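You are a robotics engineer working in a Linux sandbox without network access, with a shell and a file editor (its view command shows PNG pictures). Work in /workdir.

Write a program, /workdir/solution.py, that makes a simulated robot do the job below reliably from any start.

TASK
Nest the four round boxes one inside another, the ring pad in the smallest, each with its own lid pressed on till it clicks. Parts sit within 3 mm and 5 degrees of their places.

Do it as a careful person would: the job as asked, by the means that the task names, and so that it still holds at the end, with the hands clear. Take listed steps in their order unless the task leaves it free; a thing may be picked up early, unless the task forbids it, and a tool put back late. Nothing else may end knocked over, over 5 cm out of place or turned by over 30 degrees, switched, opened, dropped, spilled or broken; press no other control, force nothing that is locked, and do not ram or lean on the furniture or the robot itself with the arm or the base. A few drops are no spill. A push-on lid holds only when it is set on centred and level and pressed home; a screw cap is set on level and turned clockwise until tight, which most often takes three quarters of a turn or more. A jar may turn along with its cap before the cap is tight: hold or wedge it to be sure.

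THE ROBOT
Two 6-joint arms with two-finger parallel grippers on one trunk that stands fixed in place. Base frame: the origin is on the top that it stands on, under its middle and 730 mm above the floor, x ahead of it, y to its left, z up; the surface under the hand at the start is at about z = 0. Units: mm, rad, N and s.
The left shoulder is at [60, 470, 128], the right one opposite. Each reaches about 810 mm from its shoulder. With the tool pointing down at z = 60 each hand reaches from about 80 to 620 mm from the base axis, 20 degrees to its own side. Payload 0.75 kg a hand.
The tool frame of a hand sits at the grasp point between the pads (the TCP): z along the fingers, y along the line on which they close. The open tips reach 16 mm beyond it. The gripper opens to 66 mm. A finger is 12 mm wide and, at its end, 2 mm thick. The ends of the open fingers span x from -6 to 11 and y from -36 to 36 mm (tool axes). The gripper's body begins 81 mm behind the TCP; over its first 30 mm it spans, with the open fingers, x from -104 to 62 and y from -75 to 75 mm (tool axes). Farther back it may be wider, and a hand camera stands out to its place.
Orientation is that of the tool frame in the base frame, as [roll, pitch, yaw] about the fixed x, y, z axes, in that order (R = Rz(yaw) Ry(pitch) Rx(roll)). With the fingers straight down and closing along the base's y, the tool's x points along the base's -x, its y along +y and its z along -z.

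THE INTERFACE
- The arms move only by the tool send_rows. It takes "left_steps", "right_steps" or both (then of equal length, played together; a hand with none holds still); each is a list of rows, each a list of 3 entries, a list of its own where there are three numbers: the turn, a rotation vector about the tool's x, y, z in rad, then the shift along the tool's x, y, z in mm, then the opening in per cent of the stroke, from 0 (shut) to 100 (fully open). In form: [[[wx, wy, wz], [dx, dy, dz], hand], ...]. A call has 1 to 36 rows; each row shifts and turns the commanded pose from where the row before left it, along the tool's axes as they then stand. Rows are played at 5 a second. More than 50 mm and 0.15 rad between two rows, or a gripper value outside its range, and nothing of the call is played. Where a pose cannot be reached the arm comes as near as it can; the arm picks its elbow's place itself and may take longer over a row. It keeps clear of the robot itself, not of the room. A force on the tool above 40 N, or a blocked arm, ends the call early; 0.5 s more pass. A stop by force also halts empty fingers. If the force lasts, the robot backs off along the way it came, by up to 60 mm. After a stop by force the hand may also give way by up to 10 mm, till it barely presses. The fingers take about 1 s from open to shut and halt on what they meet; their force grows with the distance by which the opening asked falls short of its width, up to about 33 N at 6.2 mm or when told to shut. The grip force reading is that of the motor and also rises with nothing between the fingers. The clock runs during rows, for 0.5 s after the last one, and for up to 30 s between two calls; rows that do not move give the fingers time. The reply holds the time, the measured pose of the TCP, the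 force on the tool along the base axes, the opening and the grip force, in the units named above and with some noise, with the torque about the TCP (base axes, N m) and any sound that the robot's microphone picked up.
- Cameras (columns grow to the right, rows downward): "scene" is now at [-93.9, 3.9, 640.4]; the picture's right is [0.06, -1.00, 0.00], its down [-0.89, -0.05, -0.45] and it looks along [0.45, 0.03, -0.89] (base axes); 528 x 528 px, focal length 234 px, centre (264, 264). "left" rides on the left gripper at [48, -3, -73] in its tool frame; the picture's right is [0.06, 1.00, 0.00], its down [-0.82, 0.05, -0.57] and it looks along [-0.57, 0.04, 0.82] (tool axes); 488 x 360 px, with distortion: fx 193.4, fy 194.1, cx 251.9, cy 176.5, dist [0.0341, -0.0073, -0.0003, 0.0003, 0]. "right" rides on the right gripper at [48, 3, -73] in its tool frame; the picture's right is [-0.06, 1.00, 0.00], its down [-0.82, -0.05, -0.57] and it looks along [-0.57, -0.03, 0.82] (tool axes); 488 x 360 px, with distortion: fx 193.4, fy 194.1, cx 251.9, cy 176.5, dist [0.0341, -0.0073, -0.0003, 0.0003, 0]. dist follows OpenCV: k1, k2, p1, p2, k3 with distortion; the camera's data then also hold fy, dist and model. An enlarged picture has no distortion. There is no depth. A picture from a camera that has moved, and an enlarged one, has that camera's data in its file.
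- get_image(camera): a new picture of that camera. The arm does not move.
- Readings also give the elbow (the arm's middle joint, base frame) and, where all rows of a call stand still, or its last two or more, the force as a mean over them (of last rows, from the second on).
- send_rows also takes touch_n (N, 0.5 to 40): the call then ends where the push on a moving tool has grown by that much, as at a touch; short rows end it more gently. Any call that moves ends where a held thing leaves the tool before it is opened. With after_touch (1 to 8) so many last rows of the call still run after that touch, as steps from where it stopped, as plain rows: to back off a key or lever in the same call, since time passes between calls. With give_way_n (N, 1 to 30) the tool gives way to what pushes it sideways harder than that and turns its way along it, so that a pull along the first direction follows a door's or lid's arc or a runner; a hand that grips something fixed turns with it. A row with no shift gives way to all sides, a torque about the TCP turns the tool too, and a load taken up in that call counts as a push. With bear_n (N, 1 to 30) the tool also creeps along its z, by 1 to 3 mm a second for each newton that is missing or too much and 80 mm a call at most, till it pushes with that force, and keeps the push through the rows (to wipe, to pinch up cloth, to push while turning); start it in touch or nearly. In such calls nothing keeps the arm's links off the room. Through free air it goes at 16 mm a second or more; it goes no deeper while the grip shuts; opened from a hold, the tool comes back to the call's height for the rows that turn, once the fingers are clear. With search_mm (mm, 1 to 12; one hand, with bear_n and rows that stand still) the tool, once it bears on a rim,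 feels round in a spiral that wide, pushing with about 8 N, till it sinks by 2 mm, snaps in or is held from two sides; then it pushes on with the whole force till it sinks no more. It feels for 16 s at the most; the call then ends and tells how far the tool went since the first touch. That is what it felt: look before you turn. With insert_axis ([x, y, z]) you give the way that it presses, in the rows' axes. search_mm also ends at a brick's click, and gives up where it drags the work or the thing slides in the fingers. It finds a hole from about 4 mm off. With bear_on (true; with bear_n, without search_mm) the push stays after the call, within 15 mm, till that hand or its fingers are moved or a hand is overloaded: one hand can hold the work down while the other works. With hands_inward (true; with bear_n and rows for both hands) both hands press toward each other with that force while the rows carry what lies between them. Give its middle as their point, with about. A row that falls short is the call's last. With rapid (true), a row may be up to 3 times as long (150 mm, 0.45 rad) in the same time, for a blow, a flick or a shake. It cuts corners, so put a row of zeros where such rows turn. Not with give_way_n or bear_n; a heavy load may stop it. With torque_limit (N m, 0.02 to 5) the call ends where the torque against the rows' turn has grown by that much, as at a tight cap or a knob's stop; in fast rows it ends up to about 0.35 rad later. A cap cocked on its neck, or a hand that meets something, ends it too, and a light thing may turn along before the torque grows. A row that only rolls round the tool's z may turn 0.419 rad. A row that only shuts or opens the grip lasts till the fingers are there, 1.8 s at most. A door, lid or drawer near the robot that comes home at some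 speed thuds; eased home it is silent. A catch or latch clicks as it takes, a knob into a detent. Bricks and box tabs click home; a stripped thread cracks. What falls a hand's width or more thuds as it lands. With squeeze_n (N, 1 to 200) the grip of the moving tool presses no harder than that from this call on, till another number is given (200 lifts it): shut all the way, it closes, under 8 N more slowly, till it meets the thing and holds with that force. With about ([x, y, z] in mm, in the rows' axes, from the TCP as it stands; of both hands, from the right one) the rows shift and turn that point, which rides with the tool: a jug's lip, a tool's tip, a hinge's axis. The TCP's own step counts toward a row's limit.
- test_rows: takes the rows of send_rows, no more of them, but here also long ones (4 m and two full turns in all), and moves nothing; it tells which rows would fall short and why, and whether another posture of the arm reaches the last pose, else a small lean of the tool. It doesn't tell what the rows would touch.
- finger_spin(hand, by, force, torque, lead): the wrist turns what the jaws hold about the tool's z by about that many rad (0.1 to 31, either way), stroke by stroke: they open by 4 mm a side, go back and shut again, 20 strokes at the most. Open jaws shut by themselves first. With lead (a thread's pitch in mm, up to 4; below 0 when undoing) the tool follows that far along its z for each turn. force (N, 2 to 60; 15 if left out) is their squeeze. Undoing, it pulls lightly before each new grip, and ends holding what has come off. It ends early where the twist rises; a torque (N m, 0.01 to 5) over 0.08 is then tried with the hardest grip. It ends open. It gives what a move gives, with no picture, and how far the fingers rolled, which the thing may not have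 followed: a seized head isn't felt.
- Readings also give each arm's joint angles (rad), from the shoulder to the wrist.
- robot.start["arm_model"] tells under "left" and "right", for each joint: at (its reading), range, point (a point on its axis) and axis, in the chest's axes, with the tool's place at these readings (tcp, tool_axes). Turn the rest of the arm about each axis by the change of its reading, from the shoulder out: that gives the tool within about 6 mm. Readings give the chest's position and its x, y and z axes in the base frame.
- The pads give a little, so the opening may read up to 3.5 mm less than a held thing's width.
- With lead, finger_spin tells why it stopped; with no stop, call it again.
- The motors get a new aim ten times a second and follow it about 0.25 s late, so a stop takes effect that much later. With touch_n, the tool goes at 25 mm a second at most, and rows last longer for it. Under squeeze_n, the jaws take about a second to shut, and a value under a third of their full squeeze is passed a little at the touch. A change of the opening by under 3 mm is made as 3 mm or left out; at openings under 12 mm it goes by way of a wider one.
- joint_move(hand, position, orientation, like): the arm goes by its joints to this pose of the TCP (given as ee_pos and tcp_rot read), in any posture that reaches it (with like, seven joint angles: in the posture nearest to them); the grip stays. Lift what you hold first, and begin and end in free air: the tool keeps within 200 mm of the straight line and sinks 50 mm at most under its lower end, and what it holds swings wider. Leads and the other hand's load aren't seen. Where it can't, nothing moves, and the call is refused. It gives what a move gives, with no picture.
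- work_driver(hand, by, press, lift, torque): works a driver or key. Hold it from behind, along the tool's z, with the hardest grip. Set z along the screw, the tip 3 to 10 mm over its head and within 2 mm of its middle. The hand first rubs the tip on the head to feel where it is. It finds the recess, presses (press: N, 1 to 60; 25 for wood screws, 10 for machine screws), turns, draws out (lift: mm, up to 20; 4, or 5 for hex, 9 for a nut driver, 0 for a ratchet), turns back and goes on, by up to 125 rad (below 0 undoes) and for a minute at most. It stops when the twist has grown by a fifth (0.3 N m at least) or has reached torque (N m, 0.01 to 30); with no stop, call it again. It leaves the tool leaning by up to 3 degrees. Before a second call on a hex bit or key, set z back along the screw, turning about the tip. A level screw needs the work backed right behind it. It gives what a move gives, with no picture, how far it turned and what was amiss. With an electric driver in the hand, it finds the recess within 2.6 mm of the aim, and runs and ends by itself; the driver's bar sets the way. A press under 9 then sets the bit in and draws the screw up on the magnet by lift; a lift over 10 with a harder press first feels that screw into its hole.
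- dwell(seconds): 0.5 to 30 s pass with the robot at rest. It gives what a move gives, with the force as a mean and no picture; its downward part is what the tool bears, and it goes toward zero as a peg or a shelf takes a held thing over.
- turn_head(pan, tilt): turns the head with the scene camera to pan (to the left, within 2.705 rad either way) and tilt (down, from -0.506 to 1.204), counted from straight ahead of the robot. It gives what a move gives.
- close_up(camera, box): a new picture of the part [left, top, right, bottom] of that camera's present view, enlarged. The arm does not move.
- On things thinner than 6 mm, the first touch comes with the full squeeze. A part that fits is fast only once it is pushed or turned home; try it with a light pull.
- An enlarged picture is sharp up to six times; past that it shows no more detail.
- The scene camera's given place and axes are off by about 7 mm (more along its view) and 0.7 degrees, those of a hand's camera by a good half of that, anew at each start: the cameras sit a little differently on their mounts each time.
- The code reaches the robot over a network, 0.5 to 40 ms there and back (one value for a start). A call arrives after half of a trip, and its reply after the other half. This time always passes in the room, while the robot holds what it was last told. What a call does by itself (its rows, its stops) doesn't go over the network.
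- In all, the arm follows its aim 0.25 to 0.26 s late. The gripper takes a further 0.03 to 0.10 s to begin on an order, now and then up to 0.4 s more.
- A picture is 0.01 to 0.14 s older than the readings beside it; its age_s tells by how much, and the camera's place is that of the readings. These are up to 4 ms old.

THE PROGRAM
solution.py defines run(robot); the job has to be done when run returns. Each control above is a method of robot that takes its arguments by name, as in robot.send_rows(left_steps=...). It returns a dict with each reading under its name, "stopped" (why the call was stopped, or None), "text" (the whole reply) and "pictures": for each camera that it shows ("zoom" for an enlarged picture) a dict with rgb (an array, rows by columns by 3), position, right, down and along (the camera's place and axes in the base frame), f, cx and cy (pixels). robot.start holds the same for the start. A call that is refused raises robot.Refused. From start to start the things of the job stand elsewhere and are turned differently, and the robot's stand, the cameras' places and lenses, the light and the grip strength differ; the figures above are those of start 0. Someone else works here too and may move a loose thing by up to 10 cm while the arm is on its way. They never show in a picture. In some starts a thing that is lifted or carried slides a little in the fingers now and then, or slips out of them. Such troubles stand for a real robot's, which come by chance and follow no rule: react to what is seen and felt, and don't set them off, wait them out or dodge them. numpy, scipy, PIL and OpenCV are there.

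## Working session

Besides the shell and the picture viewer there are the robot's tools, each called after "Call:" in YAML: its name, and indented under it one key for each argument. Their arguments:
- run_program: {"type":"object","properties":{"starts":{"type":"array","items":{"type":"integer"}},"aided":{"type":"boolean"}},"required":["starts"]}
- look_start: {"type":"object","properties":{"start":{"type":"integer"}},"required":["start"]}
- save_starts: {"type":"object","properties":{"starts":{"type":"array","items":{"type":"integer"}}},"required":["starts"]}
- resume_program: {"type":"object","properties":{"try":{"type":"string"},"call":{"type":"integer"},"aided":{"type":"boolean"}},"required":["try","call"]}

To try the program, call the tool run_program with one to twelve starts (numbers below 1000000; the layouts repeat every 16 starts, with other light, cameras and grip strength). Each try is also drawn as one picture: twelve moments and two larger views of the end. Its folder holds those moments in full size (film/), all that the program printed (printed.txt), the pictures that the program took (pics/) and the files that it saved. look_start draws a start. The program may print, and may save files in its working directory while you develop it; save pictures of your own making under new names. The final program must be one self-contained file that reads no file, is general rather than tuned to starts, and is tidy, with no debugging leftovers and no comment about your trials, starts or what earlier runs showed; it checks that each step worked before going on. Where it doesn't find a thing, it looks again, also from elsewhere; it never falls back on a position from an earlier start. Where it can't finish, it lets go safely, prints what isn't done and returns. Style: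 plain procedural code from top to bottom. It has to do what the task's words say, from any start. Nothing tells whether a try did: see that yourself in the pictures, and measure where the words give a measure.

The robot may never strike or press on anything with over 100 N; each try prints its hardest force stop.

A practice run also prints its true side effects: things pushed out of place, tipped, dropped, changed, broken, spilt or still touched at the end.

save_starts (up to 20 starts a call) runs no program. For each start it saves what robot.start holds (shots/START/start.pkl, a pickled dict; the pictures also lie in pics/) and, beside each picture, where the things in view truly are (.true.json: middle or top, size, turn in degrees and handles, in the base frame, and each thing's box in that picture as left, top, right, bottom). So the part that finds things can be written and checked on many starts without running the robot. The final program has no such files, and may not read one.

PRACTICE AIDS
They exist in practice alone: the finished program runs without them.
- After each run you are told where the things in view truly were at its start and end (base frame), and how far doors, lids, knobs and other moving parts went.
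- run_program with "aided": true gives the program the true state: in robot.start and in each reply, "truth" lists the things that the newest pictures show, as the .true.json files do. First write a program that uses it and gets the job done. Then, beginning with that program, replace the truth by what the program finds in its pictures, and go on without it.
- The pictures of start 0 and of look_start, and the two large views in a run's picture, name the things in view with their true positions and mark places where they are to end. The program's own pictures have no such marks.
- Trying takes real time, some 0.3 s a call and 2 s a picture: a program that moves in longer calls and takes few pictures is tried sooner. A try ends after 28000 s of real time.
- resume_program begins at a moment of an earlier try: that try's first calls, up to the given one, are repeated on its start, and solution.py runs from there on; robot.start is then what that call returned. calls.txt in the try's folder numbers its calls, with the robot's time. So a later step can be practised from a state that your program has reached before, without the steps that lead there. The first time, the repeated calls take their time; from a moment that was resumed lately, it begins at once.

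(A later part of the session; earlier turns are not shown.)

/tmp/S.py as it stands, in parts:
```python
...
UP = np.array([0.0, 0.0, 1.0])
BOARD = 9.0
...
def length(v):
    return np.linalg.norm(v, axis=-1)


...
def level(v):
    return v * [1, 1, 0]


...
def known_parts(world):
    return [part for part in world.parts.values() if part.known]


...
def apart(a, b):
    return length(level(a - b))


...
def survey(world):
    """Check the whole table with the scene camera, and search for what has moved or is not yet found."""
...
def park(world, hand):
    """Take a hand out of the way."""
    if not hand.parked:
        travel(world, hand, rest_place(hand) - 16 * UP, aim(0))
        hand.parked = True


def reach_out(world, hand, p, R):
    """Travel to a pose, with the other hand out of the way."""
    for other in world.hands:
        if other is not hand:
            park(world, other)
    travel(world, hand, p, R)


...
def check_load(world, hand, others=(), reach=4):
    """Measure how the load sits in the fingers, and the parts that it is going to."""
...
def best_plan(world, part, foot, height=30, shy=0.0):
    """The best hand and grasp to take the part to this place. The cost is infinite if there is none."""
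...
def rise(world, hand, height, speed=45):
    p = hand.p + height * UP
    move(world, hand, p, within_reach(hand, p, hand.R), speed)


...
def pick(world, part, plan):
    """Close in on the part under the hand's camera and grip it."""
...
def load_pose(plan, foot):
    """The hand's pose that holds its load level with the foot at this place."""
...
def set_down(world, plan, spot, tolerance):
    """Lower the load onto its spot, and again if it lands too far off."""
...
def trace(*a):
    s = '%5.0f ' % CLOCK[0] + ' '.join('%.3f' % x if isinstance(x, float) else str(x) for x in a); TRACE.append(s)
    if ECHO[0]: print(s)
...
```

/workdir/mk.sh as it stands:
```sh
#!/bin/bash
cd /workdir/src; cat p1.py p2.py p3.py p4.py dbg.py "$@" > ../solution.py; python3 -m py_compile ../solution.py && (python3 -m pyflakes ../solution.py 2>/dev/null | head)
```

```bash
cd /workdir; cat > src/x6.py <<'E'


_get_ready = get_ready
def get_ready(world):
    _get_ready(world)
    survey(world)
    c = world.parts['teal box'].p
    rng = np.random.default_rng(int(world.robot.start['pictures']['scene']['rgb'].sum()) % 100000)
    for name in ('purple box', 'grey pad', 'purple lid'):
        part = world.parts[name]
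        if not part.known: continue
        mat = rng.random() < 0.5
        out = part.r + 6 if mat else rng.uniform(4, 10)
        spots = [np.array([c[0] - 160 - out, y, 0 if mat else BOARD]) for y in np.arange(-200, 200, 10.0)]
        spots = [s for s in spots if all(apart(s, o.p) > o.r + part.r + 30 for o in known_parts(world) if o is not part) and length(level(s)) > 110]
        if name == 'purple lid':
            spots = [np.array([c[0] + 160 + out, y, 0 if mat else BOARD]) for y in np.arange(-200, 100, 10.0)]
            spots = [s for s in spots if all(apart(s, o.p) > o.r + part.r + 30 for o in known_parts(world) if o is not part)]
        for s in sorted(spots, key=lambda s: apart(s, part.p))[:20]:
            plan = best_plan(world, part, s)
            if plan.cost < 6:
                trace('TROUBLE-INJECT', name, s, 'mat' if mat else 'edge')
                pick(world, part, plan); rise(world, plan.hand, 30); check_load(world, plan.hand, reach=9)
                reach_out(world, plan.hand, *load_pose(plan, s + 20 * UP)); set_down(world, plan, s, 3)
                break
    for hand in world.hands: park(world, hand)
    for name in ('purple box', 'grey pad', 'purple lid'):
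        world.parts[name].known = False
E
./mk.sh x6.py && python3 -c "import solution; print('ok')"
```

```text
ok
```

Call:
run_program:
  starts: [113,115,117,118,119,120,121,122]
  aided: true

```text
start 113: the program ran to its end; ended at 784 s after 477 calls; force stops 0; side effects: none; picture: runs/025_start113/film.png
truly, at the start (base frame, mm): pink round box middle [147.0, -266.0, 45.0], turned -121.0 degrees; yellow round box middle [440.0, 147.0, 34.0], turned 15.0 degrees; purple round box middle [143.0, -8.0, 22.0], turned -97.0 degrees; ring pad middle [169.0, 77.0, 20.0], turned 113.0 degrees; teal round lid middle [223.0, 299.0, 28.0], turned 69.0 degrees; pink round lid middle [393.0, -229.0, 26.0], turned 81.0 degrees; yellow round lid middle [412.0, 284.0, 25.0], turned 29.0 degrees; purple round lid middle [446.0, -8.0, 23.0], turned 94.0 degrees; teal round box middle [295.0, 5.0, 57.0], turned -90.0 degrees; round box board middle [295.0, 5.0, 5.0], turned 90.0 degrees
truly, at the end (base frame, mm): teal round lid middle [296.0, 5.0, 103.0], turned 52.0 degrees
Trying again: the grey pad is not where it should be
Trying again: the purple box is not where it should be
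Trying again: the purple box is not where it should be
Trying again: the purple box is not where it should be
Trying again: the purple lid is not level on its box

start 115: the program ran to its end; ended at 474 s after 329 calls; force stops 0; side effects: none; picture: runs/025_start115/film.png
truly, at the start (base frame, mm): pink round box middle [136.0, -297.0, 45.0], turned 104.0 degrees; yellow round box middle [459.0, 117.0, 33.0], turned 103.0 degrees; purple round box middle [196.0, -159.0, 22.0], turned -119.0 degrees; ring pad middle [183.0, 91.0, 20.0], turned 167.0 degrees; teal round lid middle [233.0, 240.0, 28.0], turned -90.0 degrees; pink round lid middle [400.0, -288.0, 26.0], turned 35.0 degrees; yellow round lid middle [429.0, 346.0, 21.0], turned 129.0 degrees; purple round lid middle [432.0, 8.0, 23.0], turned 28.0 degrees; teal round box middle [295.0, 5.0, 57.0], turned -90.0 degrees; round box board middle [295.0, 5.0, 5.0], turned 90.0 degrees
truly, at the end (base frame, mm): teal round lid middle [294.0, 8.0, 103.0], turned -100.0 degrees
Trying again: the purple box is not where it should be

start 117: the program ran to its end; ended at 482 s after 249 calls; force stops 0; side effects: none; picture: runs/025_start117/film.png
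truly, at the start (base frame, mm): pink round box middle [170.0, -280.0, 45.0], turned -28.0 degrees; yellow round box middle [390.0, 170.0, 34.0], turned -90.0 degrees; purple round box middle [190.0, -120.0, 22.0], turned -90.0 degrees; ring pad middle [147.0, -23.0, 20.0], turned 41.0 degrees; teal round lid middle [219.0, 325.0, 28.0], turned 31.0 degrees; pink round lid middle [392.0, -256.0, 26.0], turned -48.0 degrees; yellow round lid middle [426.0, 288.0, 25.0], turned 28.0 degrees; purple round lid middle [405.0, -105.0, 23.0], turned -90.0 degrees; teal round box middle [295.0, 5.0, 57.0], turned -90.0 degrees; round box board middle [295.0, 5.0, 5.0], turned 90.0 degrees
truly, at the end (base frame, mm): pink round box middle [170.0, -280.0, 45.0], turned -28.0 degrees; yellow round box middle [390.0, 170.0, 34.0], turned -90.0 degrees; purple round box middle [108.0, -118.0, 13.0], turned -77.0 degrees; ring pad middle [297.0, -296.0, 20.0], turned -11.0 degrees; teal round lid middle [219.0, 325.0, 28.0], turned 31.0 degrees; pink round lid middle [392.0, -256.0, 26.0], turned -48.0 degrees; yellow round lid middle [426.0, 288.0, 25.0], turned 28.0 degrees; purple round lid middle [464.0, -105.0, 21.0], turned -139.0 degrees
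Trying again: the grey pad is not where it should be
Trying again: the purple box is not where it should be
Trying again: the purple box is not where it should be
Trying again: the purple box is not where it should be
Trying again: the purple box is not where it should be
Trying again: the purple box is not where it should be
Trying again: the purple box is not where it should be
Not done: the ring pad in the purple box
Not done: the lid on the purple box
Not done: the pink box in the teal one
Not done: the yellow box in the pink one
Not done: the purple box in the middle of the yellow one
Not done: the lid on the yellow box
Not done: the yellow box in the middle of the pink one
Not done: the lid on the pink box
Not done: the pink box in the middle of the teal one
Not done: the lid on the teal box

start 118: the program ran to its end; ended at 457 s after 225 calls; force stops 0; side effects: none; picture: runs/025_start118/film.png
truly, at the start (base frame, mm): pink round box middle [184.0, -282.0, 45.0], turned 88.0 degrees; yellow round box middle [450.0, 141.0, 34.0], turned 77.0 degrees; purple round box middle [159.0, -158.0, 22.0], turned 40.0 degrees; ring pad middle [175.0, 23.0, 20.0], turned 5.0 degrees; teal round lid middle [223.0, 302.0, 28.0], turned -56.0 degrees; pink round lid middle [353.0, -273.0, 26.0], turned 5.0 degrees; yellow round lid middle [441.0, 296.0, 25.0], turned 149.0 degrees; purple round lid middle [435.0, -95.0, 23.0], turned 74.0 degrees; teal round box middle [295.0, 5.0, 57.0], turned -90.0 degrees; round box board middle [295.0, 5.0, 5.0], turned 90.0 degrees
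truly, at the end (base frame, mm): pink round box middle [184.0, -282.0, 45.0], turned 89.0 degrees; yellow round box middle [450.0, 141.0, 34.0], turned 77.0 degrees; purple round box middle [109.0, -161.0, 13.0], turned 49.0 degrees; ring pad middle [107.0, -161.0, 14.0], turned -15.0 degrees; teal round lid middle [223.0, 302.0, 28.0], turned -56.0 degrees; pink round lid middle [353.0, -273.0, 26.0], turned 5.0 degrees; yellow round lid middle [441.0, 296.0, 25.0], turned 149.0 degrees; purple round lid middle [469.0, -97.0, 20.0], turned 73.0 degrees
Trying again: the grey pad is not where it should be
Trying again: the grey pad is not where it should be
Trying again: the grey pad is nowhere to be seen
Trying again: the grey pad is not where it should be
Not done: the ring pad in the purple box
Not done: the lid on the purple box
Not done: the pink box in the teal one
Not done: the yellow box in the pink one
Not done: the purple box in the middle of the yellow one
Not done: the lid on the yellow box
Not done: the yellow box in the middle of the pink one
Not done: the lid on the pink box
Not done: the pink box in the middle of the teal one
Not done: the lid on the teal box

start 119: the program ran to its end; ended at 643 s after 326 calls; force stops 0; side effects: none; picture: runs/025_start119/film.png
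truly, at the start (base frame, mm): pink round box middle [246.0, -269.0, 45.0], turned -157.0 degrees; yellow round box middle [479.0, 212.0, 34.0], turned -130.0 degrees; purple round box middle [206.0, 89.0, 22.0], turned 124.0 degrees; ring pad middle [230.0, -9.0, 20.0], turned 103.0 degrees; teal round lid middle [280.0, 344.0, 28.0], turned -42.0 degrees; pink round lid middle [432.0, -281.0, 25.0], turned 139.0 degrees; yellow round lid middle [486.0, 356.0, 23.0], turned -148.0 degrees; teal round box middle [345.0, 55.0, 57.0], turned -90.0 degrees; round box board middle [345.0, 55.0, 5.0], turned 90.0 degrees
truly, at the end (base frame, mm): pink round box middle [246.0, -269.0, 45.0], turned -157.0 degrees; yellow round box middle [479.0, 212.0, 34.0], turned -131.0 degrees; purple round box middle [158.0, 90.0, 13.0], turned 87.0 degrees; ring pad middle [158.0, 90.0, 14.0], turned 80.0 degrees; teal round lid middle [280.0, 344.0, 28.0], turned -42.0 degrees; pink round lid middle [432.0, -281.0, 25.0], turned 139.0 degrees; yellow round lid middle [487.0, 356.0, 23.0], turned -148.0 degrees; purple round lid middle [405.0, 297.0, 23.0], turned -165.0 degrees; teal round box middle [352.0, 61.0, 57.0], turned -92.0 degrees; round box board middle [345.0, 55.0, 5.0], turned 90.0 degrees
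Trying again: the grey pad is not where it should be
Trying again: the left arm was stopped: stopped in row 4 (left hand): the held thing left the tool; the commanded pose is now the measured one
Trying again: the grey pad is not where it should be
Trying again: the left arm was stopped: stopped in row 5 (left hand): the held thing left the tool; the commanded pose is now the measured one
Trying again: the left arm was stopped: stopped in row 4 (left hand): the held thing left the tool; the commanded pose is now the measured one
Trying again: the purple box is not where it should be
Trying again: the grey pad is not where it should be
Trying again: the grey pad is not where it should be
Trying again: the grey pad is not where it should be
Trying again: the grey pad is not where it should be
Not done: the ring pad in the purple box
Not done: the lid on the purple box
Not done: the pink box in the teal one
Not done: the yellow box in the pink one
Not done: the purple box in the middle of the yellow one
Not done: the lid on the yellow box
Not done: the yellow box in the middle of the pink one
Not done: the lid on the pink box
Not done: the pink box in the middle of the teal one
Not done: the lid on the teal box

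start 120: the program ran to its end; ended at 841 s after 488 calls; force stops 0; side effects: none; picture: runs/025_start120/film.png
truly, at the start (base frame, mm): pink round box middle [172.0, -287.0, 44.0], turned 177.0 degrees; yellow round box middle [460.0, 138.0, 34.0], turned -161.0 degrees; purple round box middle [219.0, -97.0, 22.0], turned -28.0 degrees; ring pad middle [230.0, -13.0, 20.0], turned -103.0 degrees; teal round lid middle [278.0, 210.0, 28.0], turned 81.0 degrees; pink round lid middle [334.0, -379.0, 26.0], turned -13.0 degrees; yellow round lid middle [467.0, 262.0, 25.0], turned -69.0 degrees; purple round lid middle [503.0, -159.0, 23.0], turned 27.0 degrees; teal round box middle [345.0, -45.0, 57.0], turned -90.0 degrees; round box board middle [345.0, -45.0, 5.0], turned 90.0 degrees
truly, at the end (base frame, mm): teal round lid middle [346.0, -45.0, 103.0], turned 70.0 degrees; teal round box middle [346.0, -45.0, 57.0], turned -90.0 degrees; round box board middle [345.0, -45.0, 5.0], turned 90.0 degrees
Trying again: the purple box is not where it should be
Trying again: the purple box is not where it should be
Trying again: the purple box is nowhere to be seen
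Trying again: the grey pad is not where it should be

start 121: the program ran to its end; ended at 644 s after 330 calls; force stops 0; side effects: ns tiny broken; picture: runs/025_start121/film.png
truly, at the start (base frame, mm): pink round box middle [204.0, -212.0, 45.0], turned 162.0 degrees; yellow round box middle [486.0, 155.0, 34.0], turned -7.0 degrees; purple round box middle [201.0, -93.0, 22.0], turned -114.0 degrees; ring pad middle [212.0, 9.0, 20.0], turned 126.0 degrees; teal round lid middle [270.0, 321.0, 28.0], turned -61.0 degrees; pink round lid middle [448.0, -273.0, 26.0], turned -54.0 degrees; yellow round lid middle [493.0, 330.0, 21.0], turned -35.0 degrees; purple round lid middle [495.0, -4.0, 23.0], turned -151.0 degrees; teal round box middle [345.0, 5.0, 57.0], turned -90.0 degrees; round box board middle [345.0, 5.0, 5.0], turned 90.0 degrees
truly, at the end (base frame, mm): pink round box middle [204.0, -212.0, 45.0], turned 162.0 degrees; yellow round box middle [486.0, 155.0, 34.0], turned -7.0 degrees; purple round box middle [224.0, -117.0, 22.0], turned -88.0 degrees; ring pad middle [224.0, -116.0, 23.0], turned 165.0 degrees; teal round lid middle [270.0, 321.0, 28.0], turned -61.0 degrees; pink round lid middle [448.0, -273.0, 26.0], turned -54.0 degrees; yellow round lid middle [493.0, 330.0, 21.0], turned -35.0 degrees; purple round lid middle [365.0, -22.0, 26.0], turned 147.0 degrees
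Trying again: the purple box is not where it should be
Trying again: the grey pad is not where it should be
Trying again: the left arm was stopped: stopped in row 12 (left hand): the held thing left the tool; the commanded pose is now the measured one
Trying again: the right arm was stopped: stopped in row 23 (right hand): the held thing left the tool; the commanded pose is now the measured one
Trying again: the purple lid is nowhere to be seen
Trying again: the purple lid is nowhere to be seen
Trying again: the purple lid is nowhere to be seen
Trying again: the purple lid is nowhere to be seen
Trying again: the purple lid is nowhere to be seen
Not done: the lid on the purple box
Not done: the pink box in the teal one
Not done: the yellow box in the pink one
Not done: the purple box in the middle of the yellow one
Not done: the lid on the yellow box
Not done: the yellow box in the middle of the pink one
Not done: the lid on the pink box
Not done: the pink box in the middle of the teal one
Not done: the lid on the teal box

start 122: the program ran to its end; ended at 536 s after 355 calls; force stops 0; side effects: none; picture: runs/025_start122/film.png
truly, at the start (base frame, mm): pink round box middle [202.0, -271.0, 45.0], turned -104.0 degrees; yellow round box middle [420.0, 203.0, 34.0], turned 170.0 degrees; purple round box middle [160.0, 37.0, 22.0], turned -93.0 degrees; ring pad middle [170.0, 110.0, 20.0], turned -90.0 degrees; teal round lid middle [233.0, 240.0, 28.0], turned -90.0 degrees; pink round lid middle [373.0, -277.0, 26.0], turned -74.0 degrees; yellow round lid middle [403.0, 331.0, 25.0], turned -128.0 degrees; purple round lid middle [413.0, -57.0, 23.0], turned 2.0 degrees; teal round box middle [295.0, 5.0, 57.0], turned -90.0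 degrees; round box board middle [295.0, 5.0, 5.0], turned 90.0 degrees
truly, at the end (base frame, mm): teal round lid middle [295.0, 6.0, 103.0], turned -100.0 degrees
Trying again: the grey pad is not where it should be
```

```bash
cd /workdir && ls && cat mk.sh && wc -l src/*.py && ls runs | tail -20 && cat src/x6.py x6.py 2>/dev/null
```

```text
__pycache__
chk.sh
dev
m.png
mk.sh
mont.py
pics
runs
shots
solution.py
src
src_017
src_019
start0
sum.sh
tab.py
tr.sh
#!/bin/bash
cd /workdir/src; cat p1.py p2.py p3.py p4.py dbg.py "$@" > ../solution.py; python3 -m py_compile ../solution.py && (python3 -m pyflakes ../solution.py 2>/dev/null | head)
   39 src/dbg.py
  667 src/p1.py
  228 src/p2.py
  183 src/p3.py
  365 src/p4.py
   29 src/x1.py
   26 src/x2.py
   31 src/x3.py
   15 src/x4.py
   29 src/x5.py
   28 src/x6.py
 1640 total
023_start31019
023_start31020
023_start31021
023_start31022
023_start31023
023_start31024
024_start31013
024_start31014
024_start31015
024_start31016
024_start34
024_start57
025_start113
025_start115
025_start117
025_start118
025_start119
025_start120
025_start121
025_start122


_get_ready = get_ready
def get_ready(world):
    _get_ready(world)
    survey(world)
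    c = world.parts['teal box'].p
    rng = np.random.default_rng(int(world.robot.start['pictures']['scene']['rgb'].sum()) % 100000)
    for name in ('purple box', 'grey pad', 'purple lid'):
        part = world.parts[name]
        if not part.known: continue
        mat = rng.random() < 0.5
        out = part.r + 6 if mat else rng.uniform(4, 10)
        spots = [np.array([c[0] - 160 - out, y, 0 if mat else BOARD]) for y in np.arange(-200, 200, 10.0)]
        spots = [s for s in spots if all(apart(s, o.p) > o.r + part.r + 30 for o in known_parts(world) if o is not part) and length(level(s)) > 110]
        if name == 'purple lid':
            spots = [np.array([c[0] + 160 + out, y, 0 if mat else BOARD]) for y in np.arange(-200, 100, 10.0)]
            spots = [s for s in spots if all(apart(s, o.p) > o.r + part.r + 30 for o in known_parts(world) if o is not part)]
        for s in sorted(spots, key=lambda s: apart(s, part.p))[:20]:
            plan = best_plan(world, part, s)
            if plan.cost < 6:
                trace('TROUBLE-INJECT', name, s, 'mat' if mat else 'edge')
                pick(world, part, plan); rise(world, plan.hand, 30); check_load(world, plan.hand, reach=9)
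                reach_out(world, plan.hand, *load_pose(plan, s + 20 * UP)); set_down(world, plan, s, 3)
                break
    for hand in world.hands: park(world, hand)
    for name in ('purple box', 'grey pad', 'purple lid'):
        world.parts[name].known = False
```

```bash
cd /workdir && cat src/p1.py
```

```text
"""Nest four round boxes, the ring pad in the smallest, and press each lid on till it clicks.

One Kalman filter holds the poses of all parts, the pose of the scene camera and the errors of both arms.
Every picture updates it by the outlines of the parts. Lengths are in mm, angles in rad.
"""
from types import SimpleNamespace as Record

import cv2
import numpy as np
from scipy.linalg import block_diag
from scipy.spatial.transform import Rotation

UP = np.array([0.0, 0.0, 1.0])
BOARD = 9.0
FLOOR = 3.0
KNOB_R, KNOB_H = 8.0, 14.0
POST_R = 32.0
WOOD = np.array([1.0, 0.85, 0.6])
# Radius at the foot, radius at the top, inner radius, height.
SHAPES = {
    'teal box': (76.0, 75.75, 73.3, 95.35), 'pink box': (58.05, 57.75, 55.0, 72.3),
    'yellow box': (40.0, 39.6, 36.95, 49.2), 'purple box': (21.9, 21.7, 18.95, 25.75),
    'teal lid': (79.25, 79.35, 0, 22.25), 'pink lid': (61.15, 61.35, 0, 20.15),
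    'yellow lid': (43.2, 43.45, 0, 17.0), 'purple lid': (24.95, 25.05, 0, 13.7),
    'grey pad': (17.65, 17.4, 0, 18.8)}
# Middle and spread of the hue in degrees, and the saturations between which the colour fades in.
COLOURS = {'teal': (183, 35, 0.15, 0.40), 'pink': (-10, 28, 0.12, 0.25), 'yellow': (43, 30, 0.35, 0.55),
           'purple': (-78, 50, 0.08, 0.24), 'wood': (38, 18, 0.15, 0.22)}
JOINTS = [0, 1, 3, 4, 5, 6]
TIP = np.array([2.5, 0.0, 16.0])
WRIST = 216.0
REACH = 575.0
SHY = 9.0
LEANS = np.radians([0, 5, -5, 10, -10, 15, -15, 20, 25, 30, 35])
STROKE = 66.0
# Doubt about an arm: joint zeros, sag, base shift and turn, tool shift and turn, and what holds only nearby.
ARM_DOUBT = np.repeat([0.035, 0.015, 7.0, 0.01, 1.0, 0.008, 0.25, 0.001], [6, 4, 3, 3, 3, 3, 3, 3])


# ---------------------------------------------------------------- geometry

def turn(vector):
    return cv2.Rodrigues(np.array(vector, float))[0]


def turn_vector(matrix):
    return Rotation.from_matrix(matrix).as_rotvec()


def length(v):
    return np.linalg.norm(v, axis=-1)


def unit(v):
    return v / np.maximum(length(v), 1e-12)[..., None]


def level(v):
    return v * [1, 1, 0]


def angle_between(a, b):
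    return np.arctan2(length(np.cross(a, b)), a @ b)


def turn_onto(a, b):
    return turn(unit(np.cross(a, b)) * angle_between(a, b))


def cross_matrix(v):
    return np.array([[0, -v[2], v[1]], [v[2], 0, -v[0]], [-v[1], v[0], 0]])


def nearest_rotation(columns):
    u, _, vt = np.linalg.svd(np.array(columns, float).T)
    return u @ vt


def ramp(x, low, high):
    return np.clip((x - low) / (high - low), 0, 1)


def aim(bearing, lean=0.0):
    """Tool axes with the fingers pointing down and leaning towards the bearing."""
    return turn(bearing * UP) @ turn([0, -lean, 0]) @ np.diag([-1.0, 1.0, -1.0])


def twist_at(p, axes):
    """Turns shifts along the axes and turns about them at p into a motion about the origin."""
    twist = np.zeros((6, 6))
    twist[:3, :3] = twist[3:, 3:] = axes
    twist[:3, 3:] = cross_matrix(p) @ axes
    return twist


def finger_points(gap, side, taper=0.37, last=84):
    """Edges of a finger, from the point midway between the tips, in tool axes."""
    back = np.arange(0, last + 1, 7.0)
    inner = [np.c_[x * np.minimum(5 + 0.37 * back, 29), side * (gap / 2 + 0.1 * back), -back] for x in (-1, 1)]
    outer = [np.c_[x * np.minimum(5 + taper * back, 29), side * (gap / 2 + np.minimum(1 + 0.42 * back, 26)), -back]
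             for x in (-1, 1)]
    return np.vstack(inner + outer)


def body_points():
    """The gripper's rail, camera and camera mount, from the point midway between the tips."""
    rail = [(x, y, z) for x in (-33, 0, 33) for y in np.linspace(-75, 75, 7) for z in (-84, -120)]
    cameras = [(x, y, z) for x, low in ((60, -86), (-70, -95), (-106, -95)) for y in (-24, 0, 24) for z in (low, -150)]
    return np.array(rail + cameras, float)


# ---------------------------------------------------------------- the arms' model

def read_pose(hand, q):
    """The TCP, the tool's axes, and the joints' axes and places, as the motors tell them."""
    R, shift, axes, points = np.eye(3), np.zeros(3), [], []
    for axis, point, angle in zip(hand.axes, hand.points, q - hand.at):
        axes.append(R @ axis)
        points.append(R @ point + shift)
        step = turn(axis * angle)
        shift = R @ (point - step @ point) + shift
        R = R @ step
    return R @ hand.tcp + shift, R @ hand.tool, np.array(axes), np.array(points)


def weight_levers(hand, q):
    p, _, axes, points = read_pose(hand, q)
    return np.cross(axes[1:5], np.array([points[4], points[4], p, p]) - points[1:5])[:, 2] / 400


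def true_pose(hand, q):
    """Like read_pose, but for the point between the fingertips and with the arm's errors as far as known."""
    e = hand.errors
    p, R, axes, points = read_pose(hand, q + e[:6] + np.r_[0, e[6:10] * weight_levers(hand, q), 0])
    base = turn(e[13:16])
    shift = hand.shoulder - base @ hand.shoulder + e[10:13]
    return (base @ (p + R @ (TIP + e[16:19])) + shift + e[22:25], turn(e[25:28]) @ base @ R @ turn(e[19:22]),
            axes @ base.T, points @ base.T + shift)


def jacobian(p, axes, points):
    return np.vstack([np.cross(axes, p - points).T, axes.T])


def solve(pose_of, hand, p, R, q):
    """Joint angles near q that give this pose."""
    for _ in range(40):
        p_now, R_now, axes, points = pose_of(hand, q)
        step = np.linalg.solve(jacobian(p_now, axes, points), np.r_[p - p_now, turn_vector(R @ R_now.T)])
        q = q + step / max(1, np.abs(step).max() / 0.3)
        q[2] = max(q[2], 0.06)
        if np.abs(step).max() < 2e-5:
            break
    return q


# ---------------------------------------------------------------- the filter

def new_slot(world, doubt):
    start = len(world.state)
    world.state = np.r_[world.state, np.zeros(len(doubt))]
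    world.cov = block_diag(world.cov, np.diag(np.square(doubt)))
    return slice(start, len(world.state))


def loosen(world, thing, doubt):
    """Forget how well the thing's pose was known."""
    world.cov[thing.slot, :] = world.cov[:, thing.slot] = 0
    world.cov[thing.slot, thing.slot] = np.diag(np.square(doubt))


def put(world, thing, p, R, doubt, holder=None):
    """Give a thing a new pose, from now on at rest or fixed to the holder."""
    if holder is not None:
        p, R = holder.R.T @ (p - holder.p), holder.R.T @ R
    thing.holder, thing.base = holder, R
    world.state[thing.slot] = np.r_[p, 0, 0, 0]
    loosen(world, thing, doubt)
    refresh(world)


def pin(world, thing, entry, value, doubt):
    """Tell the filter one entry of a thing's pose."""
    i = thing.slot.start + entry
    gain = world.cov[:, i] / (world.cov[i, i] + doubt ** 2)
    world.state = world.state + gain * (value - world.state[i])
    world.cov = world.cov - np.outer(gain, world.cov[i])
    refresh(world)


def refresh(world):
    """Work out every pose from the filter's state, and how it changes with the state."""
    for hand in world.hands:
        hand.errors = world.state[hand.slot]
        hand.p, hand.R, axes, hand.joints = true_pose(hand, hand.q)
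        joints = jacobian(np.zeros(3), axes, hand.joints)
        hand.twist = np.zeros((6, len(world.state)))
        hand.twist[:, hand.slot] = np.hstack([joints, joints[:, 1:5] * weight_levers(hand, hand.q),
                                              twist_at(hand.shoulder, np.eye(3)), twist_at(hand.p, hand.R),
                                              twist_at(hand.p, np.eye(3))])
        hand.eye.p, hand.eye.R = hand.p + hand.R @ hand.mount.p, hand.R @ hand.mount.R
        hand.eye.twist = hand.twist
    for thing in [world.eye, *world.parts.values()]:
        state, holder = world.state[thing.slot], thing.holder
        thing.p, thing.R = state[:3].copy(), turn(state[3:]) @ thing.base
        thing.twist = np.zeros((6, len(world.state)))
        if holder is not None:
            thing.p, thing.R = holder.p + holder.R @ thing.p, holder.R @ thing.R
            thing.twist += holder.twist
        thing.twist[:, thing.slot] = twist_at(thing.p, np.eye(3) if holder is None else holder.R)


def new_part(world, name):
    colour, kind = name.split()
    r, top, inner, h = SHAPES[name]
    return Record(name=name, colour=colour, kind=kind, r=r, top=top, inner=inner, h=h, under=0.0, known=False,
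                  placed=False, heart=np.zeros(3), not_at=[], holder=None, base=np.eye(3),
                  slot=new_slot(world, np.ones(6)))


def new_hand(world, name):
    start = world.robot.start
    model, chest = start['arm_model'][name], np.array(start['chest position'])
    points = np.array(model['point'])[JOINTS] + chest
    p = np.array(start[name + '_ee_pos'])
    R = Rotation.from_euler('xyz', start[name + '_tcp_rot']).as_matrix()
    eye = given_eye(start['pictures'][name])
    return Record(name=name, axes=unit(np.array(model['axis'])[JOINTS]), points=points, shoulder=points[1],
                  at=np.array(model['at'])[JOINTS], q=np.array(model['at'])[JOINTS],
                  tcp=np.array(model['tcp']) + chest, tool=nearest_rotation(model['tool_axes']),
                  mount=Record(p=R.T @ (eye.p - p) - TIP, R=R.T @ eye.R), eye=Record(name=name),
                  slot=new_slot(world, ARM_DOUBT), opening=STROKE, gap=STROKE, load=None, grasp=None, parked=True,
                  ready=False, friction=new_friction())


def new_world(robot):
    world = Record(robot=robot, state=np.zeros(0), cov=np.zeros((0, 0)), clicked=False, repeats=0)
    world.gains = {name: white_balance(picture) for name, picture in robot.start['pictures'].items()}
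    world.hands = [new_hand(world, name) for name in ('left', 'right')]
    world.parts = {name: new_part(world, name) for name in SHAPES}
    world.eye = Record(name='scene', slot=new_slot(world, np.ones(6)))
    eye = given_eye(robot.start['pictures']['scene'])
    put(world, world.eye, eye.p, eye.R, [6, 6, 7, 0.01, 0.01, 0.01])
    return world


def known_parts(world):
    return [part for part in world.parts.values() if part.known]


def names(parts):
    return [part.name for part in parts]


def floor_of(box):
    return box.p + FLOOR * UP


def rim_of(box):
    return box.p + box.h * UP


def tilt_of(part):
    return angle_between(part.R[:, 2], UP)


def apart(a, b):
    return length(level(a - b))


def is_inside(part, box):
    return part.r < box.inner and apart(part.p, box.p) < box.inner - part.r + 4 and part.holder is None


def container_of(world, part):
    boxes = [box for box in known_parts(world) if is_inside(part, box)]
    return min(boxes, key=lambda box: box.r, default=None)


def with_contents(world, part):
    return [part] + [other for other in known_parts(world) if is_inside(other, part)]


def jostle(world, part, doubt):
    """Allow for a part having slid, with all that stands in it."""
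    for axis in (0, 1):
        rows = [other.slot.start + axis for other in with_contents(world, part)]
        world.cov[np.ix_(rows, rows)] += doubt ** 2


def stands_flat(world, part):
    """Tell whether the part stands level on the board or on the floor of a box, and if so let the filter know."""
    box = container_of(world, part)
    height = part.under + (BOARD if box is None else floor_of(box)[2])
    if part.holder is None and abs(part.p[2] - height) > 0.5: trace('   dz', part.name, part.p[2] - height, tilt_of(part))
    if part.holder is not None or tilt_of(part) > min(0.07, 2.5 / part.r) or abs(part.p[2] - height) > 2.8:
        return False
    for entry, value, doubt in ((2, height, 0.1), (3, 0, 0.001), (4, 0, 0.001)):
        pin(world, part, entry, value, doubt)
    return True


# ---------------------------------------------------------------- pictures

def given_eye(picture):
    return Record(p=np.array(picture['position'], float),
                  R=nearest_rotation([picture['right'], picture['down'], picture['along']]))


def hue_and_saturation(rgb):
    a = rgb[..., 0] - (rgb[..., 1] + rgb[..., 2]) / 2
    b = (rgb[..., 1] - rgb[..., 2]) * 0.866
    return np.degrees(np.arctan2(b, a)), np.hypot(a, b) / (rgb.max(-1) + 12)


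def white_balance(picture):
    """Gains that give the wooden board in front of the robot its usual colour."""
    view = new_view(picture, given_eye(picture))
    pixels = project(view, np.mgrid[150:430:4.0, -300:300:4.0, BOARD:BOARD + 1].reshape(3, -1).T)
    pixels = pixels[np.all((pixels > 0) & (pixels < view.rgb.shape[1::-1]), axis=1)]
    rgb = sample(cv2.GaussianBlur(view.rgb, (0, 0), 1), pixels[None])[0]
    hue, saturation = hue_and_saturation(rgb)
    wood = rgb[(hue > 18) & (hue < 58) & (saturation > 0.14) & (saturation < 0.54) & (rgb[:, 0] > 70)]
    gain = WOOD / np.median(wood / wood[:, :1], axis=0) if len(wood) > 100 else np.ones(3)
    return (gain / gain.mean()).astype(np.float32)


def likeness(rgb, colour):
    hue, saturation = hue_and_saturation(rgb)
    if colour == 'grey':
        warm = np.maximum(ramp(np.abs(hue - 40), 85, 45), ramp(saturation, 0.12, 0.07))
        return ramp(saturation, 0.28, 0.21) * warm * ramp(rgb.max(-1), 45, 70)
    middle, spread, low, high = COLOURS[colour]
    off = np.abs((hue - middle + 180) % 360 - 180)
    return ramp(off, 1.3 * spread, 0.6 * spread) * ramp(saturation, low, high)


def new_view(picture, eye, gain=1.0):
    dist = picture.get('dist')
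    return Record(eye=eye, rgb=cv2.GaussianBlur(picture['rgb'].astype(np.float32), (0, 0), 0.6) * gain,
                  f=np.array([picture['f'], picture.get('fy', picture['f'])]),
                  centre=np.array([picture['cx'], picture['cy']]) - 0.5,
                  dist=np.zeros(5) if dist is None else np.array(dist))


def project(view, points):
    local = (points - view.eye.p) @ view.eye.R
    xy = local[..., :2] / np.maximum(local[..., 2:], 1.0)
    k1, k2, p1, p2, _ = view.dist
    x, y = xy[..., 0], xy[..., 1]
    rr = np.minimum(x * x + y * y, 3.5)
    radial = 1 + k1 * rr + k2 * rr * rr
    bent = np.stack([x * radial + 2 * p1 * x * y + p2 * (rr + 2 * x * x),
                     y * radial + p1 * (rr + 2 * y * y) + 2 * p2 * x * y], -1)
    return bent * view.f + view.centre


def sample(image, pixels):
    pixels = pixels.astype(np.float32)
    return cv2.remap(image, pixels[..., 0], pixels[..., 1], cv2.INTER_LINEAR, borderMode=cv2.BORDER_REPLICATE)


def fill_hull(mask, pixels):
    corners = cv2.convexHull(np.round(pixels.clip(-5000, 5000) * 16).astype(np.int32))
    cv2.fillConvexPoly(mask, corners, 255, cv2.LINE_AA, 4)


def robot_mask(world, view):
    """Where the robot itself, or the picture's border, hides the scene."""
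    mask = np.zeros(view.rgb.shape[:2], np.uint8)
    cube = np.array([(x, y, z) for x in (-1, 1) for y in (-1, 1) for z in (-1, 1)])
    for hand in world.hands:
        own = view.eye is hand.eye
        solids = [finger_points(hand.gap, side, 0.2, 70 if own else 84) @ hand.R.T + hand.p for side in (-1, 1)]
        if not own:
            wrist, elbow = hand.joints[4], hand.joints[2]
            solids += [body_points() @ hand.R.T + hand.p, np.vstack([wrist + 25 * cube, elbow + 25 * cube]),
< truncated lines 378-392 >
...  pixels = project(whole, points).clip(0, size)
        share = max(np.max((np.ptp(pixels, axis=0) + 6) / size), 1 / 6 if eye is world.eye else 0.4)
    if share > 0.7:
        picture = world.robot.get_image(camera=eye.name)['pictures'][eye.name]
    else:
        corner = np.clip((pixels.min(0) + pixels.max(0) - share * size) / 2, 0, (1 - share) * size)
        box = np.r_[corner, corner + share * size].round().astype(int).tolist()
        picture = world.robot.close_up(camera=eye.name, box=box)['pictures']['zoom']
    view = new_view(picture, eye, world.gains[eye.name])
    view.hidden = robot_mask(world, view)
    return view


def around(part, margin):
    """Points that enclose a part."""
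    angle = np.arange(12) * np.pi / 6
    ring = np.c_[np.cos(angle), np.sin(angle), 0 * angle] * (part.r + margin)
    return np.vstack([ring - margin / 2 * UP, ring + (part.h + margin / 2) * UP]) @ part.R.T + part.p


# ---------------------------------------------------------------- outlines

def outline(part, eye, count=120):
    """Visible edge points, their directions, steps towards the coloured side, and the sort of each edge."""
    axis = part.R[:, 2]
    angle = np.linspace(0, 2 * np.pi, count, endpoint=False)
    out = np.outer(np.cos(angle), part.R[:, 0]) + np.outer(np.sin(angle), part.R[:, 1])
    along = np.cross(axis, out)
    facing = np.sum(out * unit(eye.p - part.p - part.r * out), axis=1)
    top = part.p + part.h * axis
    back, front = facing < -0.02, facing > 0.05
    pieces = [(top + part.top * out[back], along[back], -out[back], 'rim' if part.inner else 'plain')]
    if not part.under:
        pieces.append((part.p + part.r * out[front], along[front], axis + 0 * out[front], 'plain'))
    if part.kind == 'box':
        pieces += [(top + part.inner * out[half], along[half], out[half], sort)
                   for half, sort in ((~front, 'rim'), (front, 'plain'))]
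    if part.kind == 'lid':
        pieces.append((top + part.top * out[front], along[front], -out[front], 'trim'))
    sight = eye.p - part.p
    sight = sight - axis * (sight @ axis)
    if length(sight) > 1.2 * part.r:
        heights = np.linspace(0.1, 0.9, max(3, int(part.h / part.r * count / 9)))[:, None] * part.h
        cos = part.r / length(sight)
        for side in (-1, 1):
            normal = cos * unit(sight) + side * np.sqrt(1 - cos * cos) * np.cross(axis, unit(sight))
            flank = part.p + part.r * normal + heights * axis
            pieces.append((flank, axis + 0 * flank, 0 * flank - normal, 'plain'))
    sort = np.concatenate([np.full(len(piece[0]), piece[3]) for piece in pieces])
    return [np.concatenate([piece[i] for piece in pieces]) for i in range(3)] + [sort]


def hidden_by(part, eye, points, knob_only=False, margin=1.0):
    """Which points lie behind the part, as seen from the eye."""
    start = (points - part.p) @ part.R
    step = (eye.p - part.p) @ part.R - start
    solids = [] if knob_only else [(part.r + margin, -part.under, part.h + margin)]
    if part.kind == 'lid':
        solids.append((KNOB_R + margin, part.h, part.h + KNOB_H + margin))
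    hidden = np.zeros(len(points), bool)
    rise = np.where(np.abs(step[:, 2]) < 1e-6, 1e-6, step[:, 2])
    for radius, low, high in solids:
        t0, t1 = np.sort(np.clip([(low - start[:, 2]) / rise, (high - start[:, 2]) / rise], 0, 1), axis=0)
        nearest = np.clip(-np.sum(start[:, :2] * step[:, :2], 1) / (length(step[:, :2]) ** 2 + 1e-9), t0, t1)
        least, first, last = [length(start[:, :2] + t[:, None] * step[:, :2]) for t in (nearest, t0, t1)]
        hit = (t1 > t0) & (least < radius)
        hidden |= hit & (np.maximum(first, last) > part.inner - margin) if part.kind == 'box' else hit
    return hidden


def find_edges(view, part, others, reach):
    """Look for the part's edges within reach (mm) of where they should be."""
    scale = view.f[0] / max((part.p + part.h * part.R[:, 2] - view.eye.p) @ view.eye.R[:, 2], 60)
    reach = round(float(np.clip(reach * scale, 2, 40)))
    points, along, inward, sort = outline(part, view.eye)
    pixels = project(view, points)
    keep = sample(view.hidden, pixels[None])[0] < 0.1
    for other in others:
        if keep.any():
            keep &= ~hidden_by(other, view.eye, points, other is part)
    if not keep.any():
        return None
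    points, along, inward, sort, pixels = points[keep], along[keep], inward[keep], sort[keep], pixels[keep]
    tangent = unit(project(view, points + 0.1 * along) - pixels)
    normal = tangent[:, ::-1] * [1, -1]
    normal *= -np.sign(np.sum(normal * (project(view, points + 0.1 * inward) - pixels), 1))[:, None]
    slope = np.stack([np.sum(normal * (project(view, points + 0.1 * e) - pixels), 1) for e in np.eye(3)], 1) / 0.1
    trim = round(max(3.5, 2.5 + 1.2 * scale) * 2)
    steps = np.arange(-2 * reach - 8, 2 * reach + trim + 2) / 2
    line = pixels[:, None] + steps[:, None] * normal[:, None]
    strips = [sample(view.rgb, line + k * tangent[:, None]) for k in (-1.5, 0, 1.5)]
    profile = sum(strips) / 3
    like = likeness(profile, part.colour)
    change = np.pad(length(profile[:, 2:] - profile[:, :-2]) / (profile[:, 1:-1].mean(2) + 30), ((0, 0), (1, 1)))
    inside = np.max([np.roll(like, k, 1) for k in (2, 3, 5)], axis=0)
    outside = np.minimum(np.roll(like, -3, 1), np.roll(like, -5, 1))
    if part.kind == 'pad':
        brightness = profile.mean(2) + 1
        outside *= ramp(np.roll(brightness, -4, 1) / np.roll(brightness, 4, 1), 0.5, 0.75)
    shaded = np.maximum(like, ramp(profile.max(2), 50, 30))
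    both_sides = np.minimum(np.roll(like, 6, 1), np.roll(shaded, -trim, 1))
    drop = np.where(sort[:, None] == 'trim', both_sides, inside - outside)
    strength = cv2.blur(change, (3, 1)) * (sample(view.hidden, line) < 0.5)
    best = (drop.clip(0) * strength * (np.abs(steps) <= reach) / (1 + (steps / reach) ** 2)).argmax(1)
    rows = np.arange(len(best))
    # The two edges of a rim that looks thin blur into one, so its middle is measured.
    width = (part.top - part.inner) * np.abs(np.sum(slope * inward, 1))
    thin = (sort == 'rim') & (width < 3.6)
    span = np.arange(-10, 5)
    window = rows[:, None], (best[:, None] + span).clip(0, len(steps) - 1)
    counts = span >= -4 - 2 * np.where(thin, width, 0)[:, None]
    weight = counts * change[window] ** np.where(thin, 1, 2)[:, None]
    offset = np.sum(weight * steps[window[1]], 1) / (weight.sum(1) + 1e-9) + thin * width / 2
    across = length(strips[0] - strips[2]) / 3 / (profile.mean(2) + 30)
    good = (drop[rows, best] > 0.35) & (strength[rows, best] > 0.03)
    good &= np.sum(counts * across[window], 1) < 0.55 * np.sum(counts * change[window], 1)
    faint = thin | (like[:, np.abs(steps) <= 3].min(1) > 0.5) & (part.kind != 'pad')
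    motion = np.hstack([slope, np.cross(points, slope)])[good] @ (part.twist - view.eye.twist)
    return Record(part=part, expected=np.sum(good | ~faint), motion=motion, offset=offset[good],
                  reach=np.full(good.sum(), reach), tolerance=max(1.0, 0.35 * scale),
                  view=view, pixels=pixels[good], normal=normal[good],  # trace(
                  noise=np.hypot(1.0 + thin[good], 0.7 * length(slope[good])))


def fit(world, views, parts, reaches):
    """Update the filter till the parts' outlines meet the edges. Notes for each part how many of them do."""
    prior, stiffness = world.state.copy(), np.linalg.inv(world.cov)
    for reach in reaches:
        found = [find_edges(view, part, known_parts(world), reach) for view in views for part in parts]
        found = [edges for edges in found if edges is not None]
        motion = np.vstack([np.zeros((0, len(prior)))] + [edges.motion for edges in found])
        offset, noise, widest = [np.concatenate([[]] + [getattr(edges, key) for edges in found])
                                 for key in ('offset', 'noise', 'reach')]
        step = np.zeros(len(prior))
        for share in np.geomspace(1, 0.15, 6):
            scale = np.maximum(share * widest, 0.5 * noise)
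            weight = 1 / (noise * (1 + ((offset - motion @ step) / scale) ** 2)) ** 2
            information = motion.T @ (motion * weight[:, None]) + stiffness
            step = np.linalg.solve(information, motion.T @ (weight * offset) - stiffness @ (world.state - prior))
        world.state = world.state + step
        refresh(world)
    cov = np.linalg.inv(information)
    world.cov = (cov + cov.T) / 2
    for part in parts:
        own = [edges for edges in found if edges.part is part]
        part.expected = sum(edges.expected for edges in own)
        part.met = sum(np.sum(np.abs(edges.offset - edges.motion @ step) < edges.tolerance) for edges in own)
    trace_fit(world, views, parts, found, step)


# ---------------------------------------------------------------- finding things

def template(part, towards):
    """For feet seen from these directions: points that have the part's colour, and points that have not."""
    def ring(radius, height, half_angle, count, side=1):
        angle = np.linspace(-half_angle, half_angle, count)
        return np.c_[side * radius * np.cos(angle), radius * np.sin(angle), np.full(count, height)]
    plain = [ring(part.r + 5, 0, 1.3, 8), ring(part.r + 5, part.h, 1.3, 8, -1)]
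    if part.kind == 'box':
        coloured = [ring(part.r, share * part.h, 1.2, 7) for share in (0.2, 0.5, 0.8)]
        coloured.append(ring(part.r - 1.5, part.h, 1.4, 5, -1))
        plain += [ring(0.7 * part.r, part.h, 2.8, 9), ring(0.3 * part.r, part.h, 2.4, 4)]
    else:
        coloured = [ring(0.85 * part.r, part.h, 2.9, 14), ring(0.55 * part.r, part.h, 2.0, 6),
                    ring(part.r, part.h / 2, 1.2, 5)]
    axes = np.stack([towards, np.cross(UP, towards), UP + 0 * towards], 1)
    return np.vstack(coloured) @ axes, np.vstack(plain) @ axes


def candidates(world, views, part):
    """The likeliest places of a part: on the table, or in a box that has room for it."""
    feet = np.mgrid[40:660:5.0, -520:520:5.0, BOARD:BOARD + 1].reshape(3, -1).T
    others = [other for other in known_parts(world) if other is not part]
    for other in others:
        feet = feet[apart(feet, other.p) > other.r + part.r - 12]
    for stand, radius in [(0 * UP, POST_R + 20)] + [(hand.shoulder, 80) for hand in world.hands]:
        feet = feet[apart(feet, stand) > radius + part.r]
    best = np.zeros(len(feet))
    for view in views:
        like = likeness(view.rgb, part.colour).astype(np.float32)
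        covered = np.zeros(like.shape, np.uint8)
        for other in others:
            if np.all((around(other, 1) - view.eye.p) @ view.eye.R[:, 2] > 10):
                fill_hull(covered, project(view, around(other, 1)))
        clear = (1 - view.hidden) * np.where(covered > 0, like * all(o.colour != part.colour for o in others), 1)
        if part.kind == 'pad':
            clear *= covered == 0
        layers = np.dstack([like * clear, clear]).astype(np.float32)
        near = sample(cv2.dilate(layers[..., 0], np.ones((25, 25))), project(view, feet + [0, 0, part.h / 2])[:, None])
        near = np.nonzero((near[:, 0] > 0.5) | (part.kind == 'box'))[0]
        if len(near):
            shares = []
            for points in template(part, unit(level(view.eye.p - feet[near]))):
                seen = sample(layers, project(view, feet[near, None] + points))
                shares.append(seen[..., 0].sum(1) / (seen[..., 1].sum(1) + 2))
            best[near] = np.maximum(best[near], shares[0] - shares[1])
    for place in part.not_at:
        best[apart(feet, place) < 0.6 * part.r] *= 0.6
    places = []
    while len(places) < 3 and best.max() > 0.2:
        places.append(feet[best.argmax()])
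        best[length(feet - places[-1]) < 0.6 * part.r] = 0
    floors = [floor_of(box) for box in others
              if box.inner > part.r and not any(is_inside(other, box) for other in others)]
    return places + [floor for floor in floors
                     if part.kind != 'pad' or all(apart(floor, place) > 6 for place in part.not_at)]


def is_seen(part):
    return part.met >= max(25, 0.45 * part.expected)


def is_missed(part):
    return part.expected >= 40 and part.met < 0.35 * part.expected


def search(world, views, part):
    """Find a part anew, lying flat or tilted, and tell whether that worked."""
    saved, best = (world.state.copy(), world.cov.copy(), part.holder, part.base, part.known), None
    for place in candidates(world, views, part):
        for tilt, favour in ((0.004, 1.1), (0.12, 1.0)):
            world.state, world.cov, part.known = saved[0].copy(), saved[1].copy(), True
            put(world, part, place + part.under * UP, np.eye(3), [40, 40, 2.5, tilt, tilt, 0.001])
            fit(world, views, [part], (20, 15, 10, 7, 4, 2, 1, 0))
            if is_seen(part) and (best is None or favour * part.met > best[0]):
                best = favour * part.met, part.met, part.expected, world.state, world.cov
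        if best is not None and best[1] > 0.7 * best[2] > 30:
            break
    if best is None:
        world.state, world.cov, part.holder, part.base, part.known = saved
    else:
        _, part.met, part.expected, world.state, world.cov = best
    refresh(world)
    return best is not None


def observe(world, views, reach=4):
    """Update everything from the views. Gives the parts that are not where they were thought to be."""
    reaches = [*np.geomspace(reach, 0.8, int(reach ** 0.5) + 2), 0]
    parts = known_parts(world)
    for part in parts:
        world.cov[part.slot, part.slot] += np.diag(np.square([0.05] * 3 + [0.0005] * 3))
    state, cov = world.state.copy(), world.cov.copy()
    fit(world, views, parts, reaches)
    missed = [part for part in parts if is_missed(part)]
    if missed:
        world.state, world.cov = state, cov
        refresh(world)
        fit(world, views, [part for part in parts if part.name not in names(missed)], reaches)
    for part in filter(is_seen, parts):
        stands_flat(world, part)
    return missed


def forget(world, part):
    """Mark a part and what stands in it as to be found anew."""
    part.not_at = part.not_at[-1:] + [part.p]
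    for other in with_contents(world, part):
        other.known = other.placed = False


def search_all(world, views):
    for part in world.parts.values():
        if not part.known and search(world, views, part):
            stands_flat(world, part)


def survey(world):
    """Check the whole table with the scene camera, and search for what has moved or is not yet found."""
    world.views = [take(world, world.eye, np.array([(x, side * y, 0) for x in (80, 560) for y in (-15, 440)]))
                   for side in (1, -1)]
    for part in observe(world, world.views):
        if part.holder is None and container_of(world, part) is None:
            trace('MISSED', part.name, part.met, part.expected)
            forget(world, part)
    search_all(world, world.views)
```

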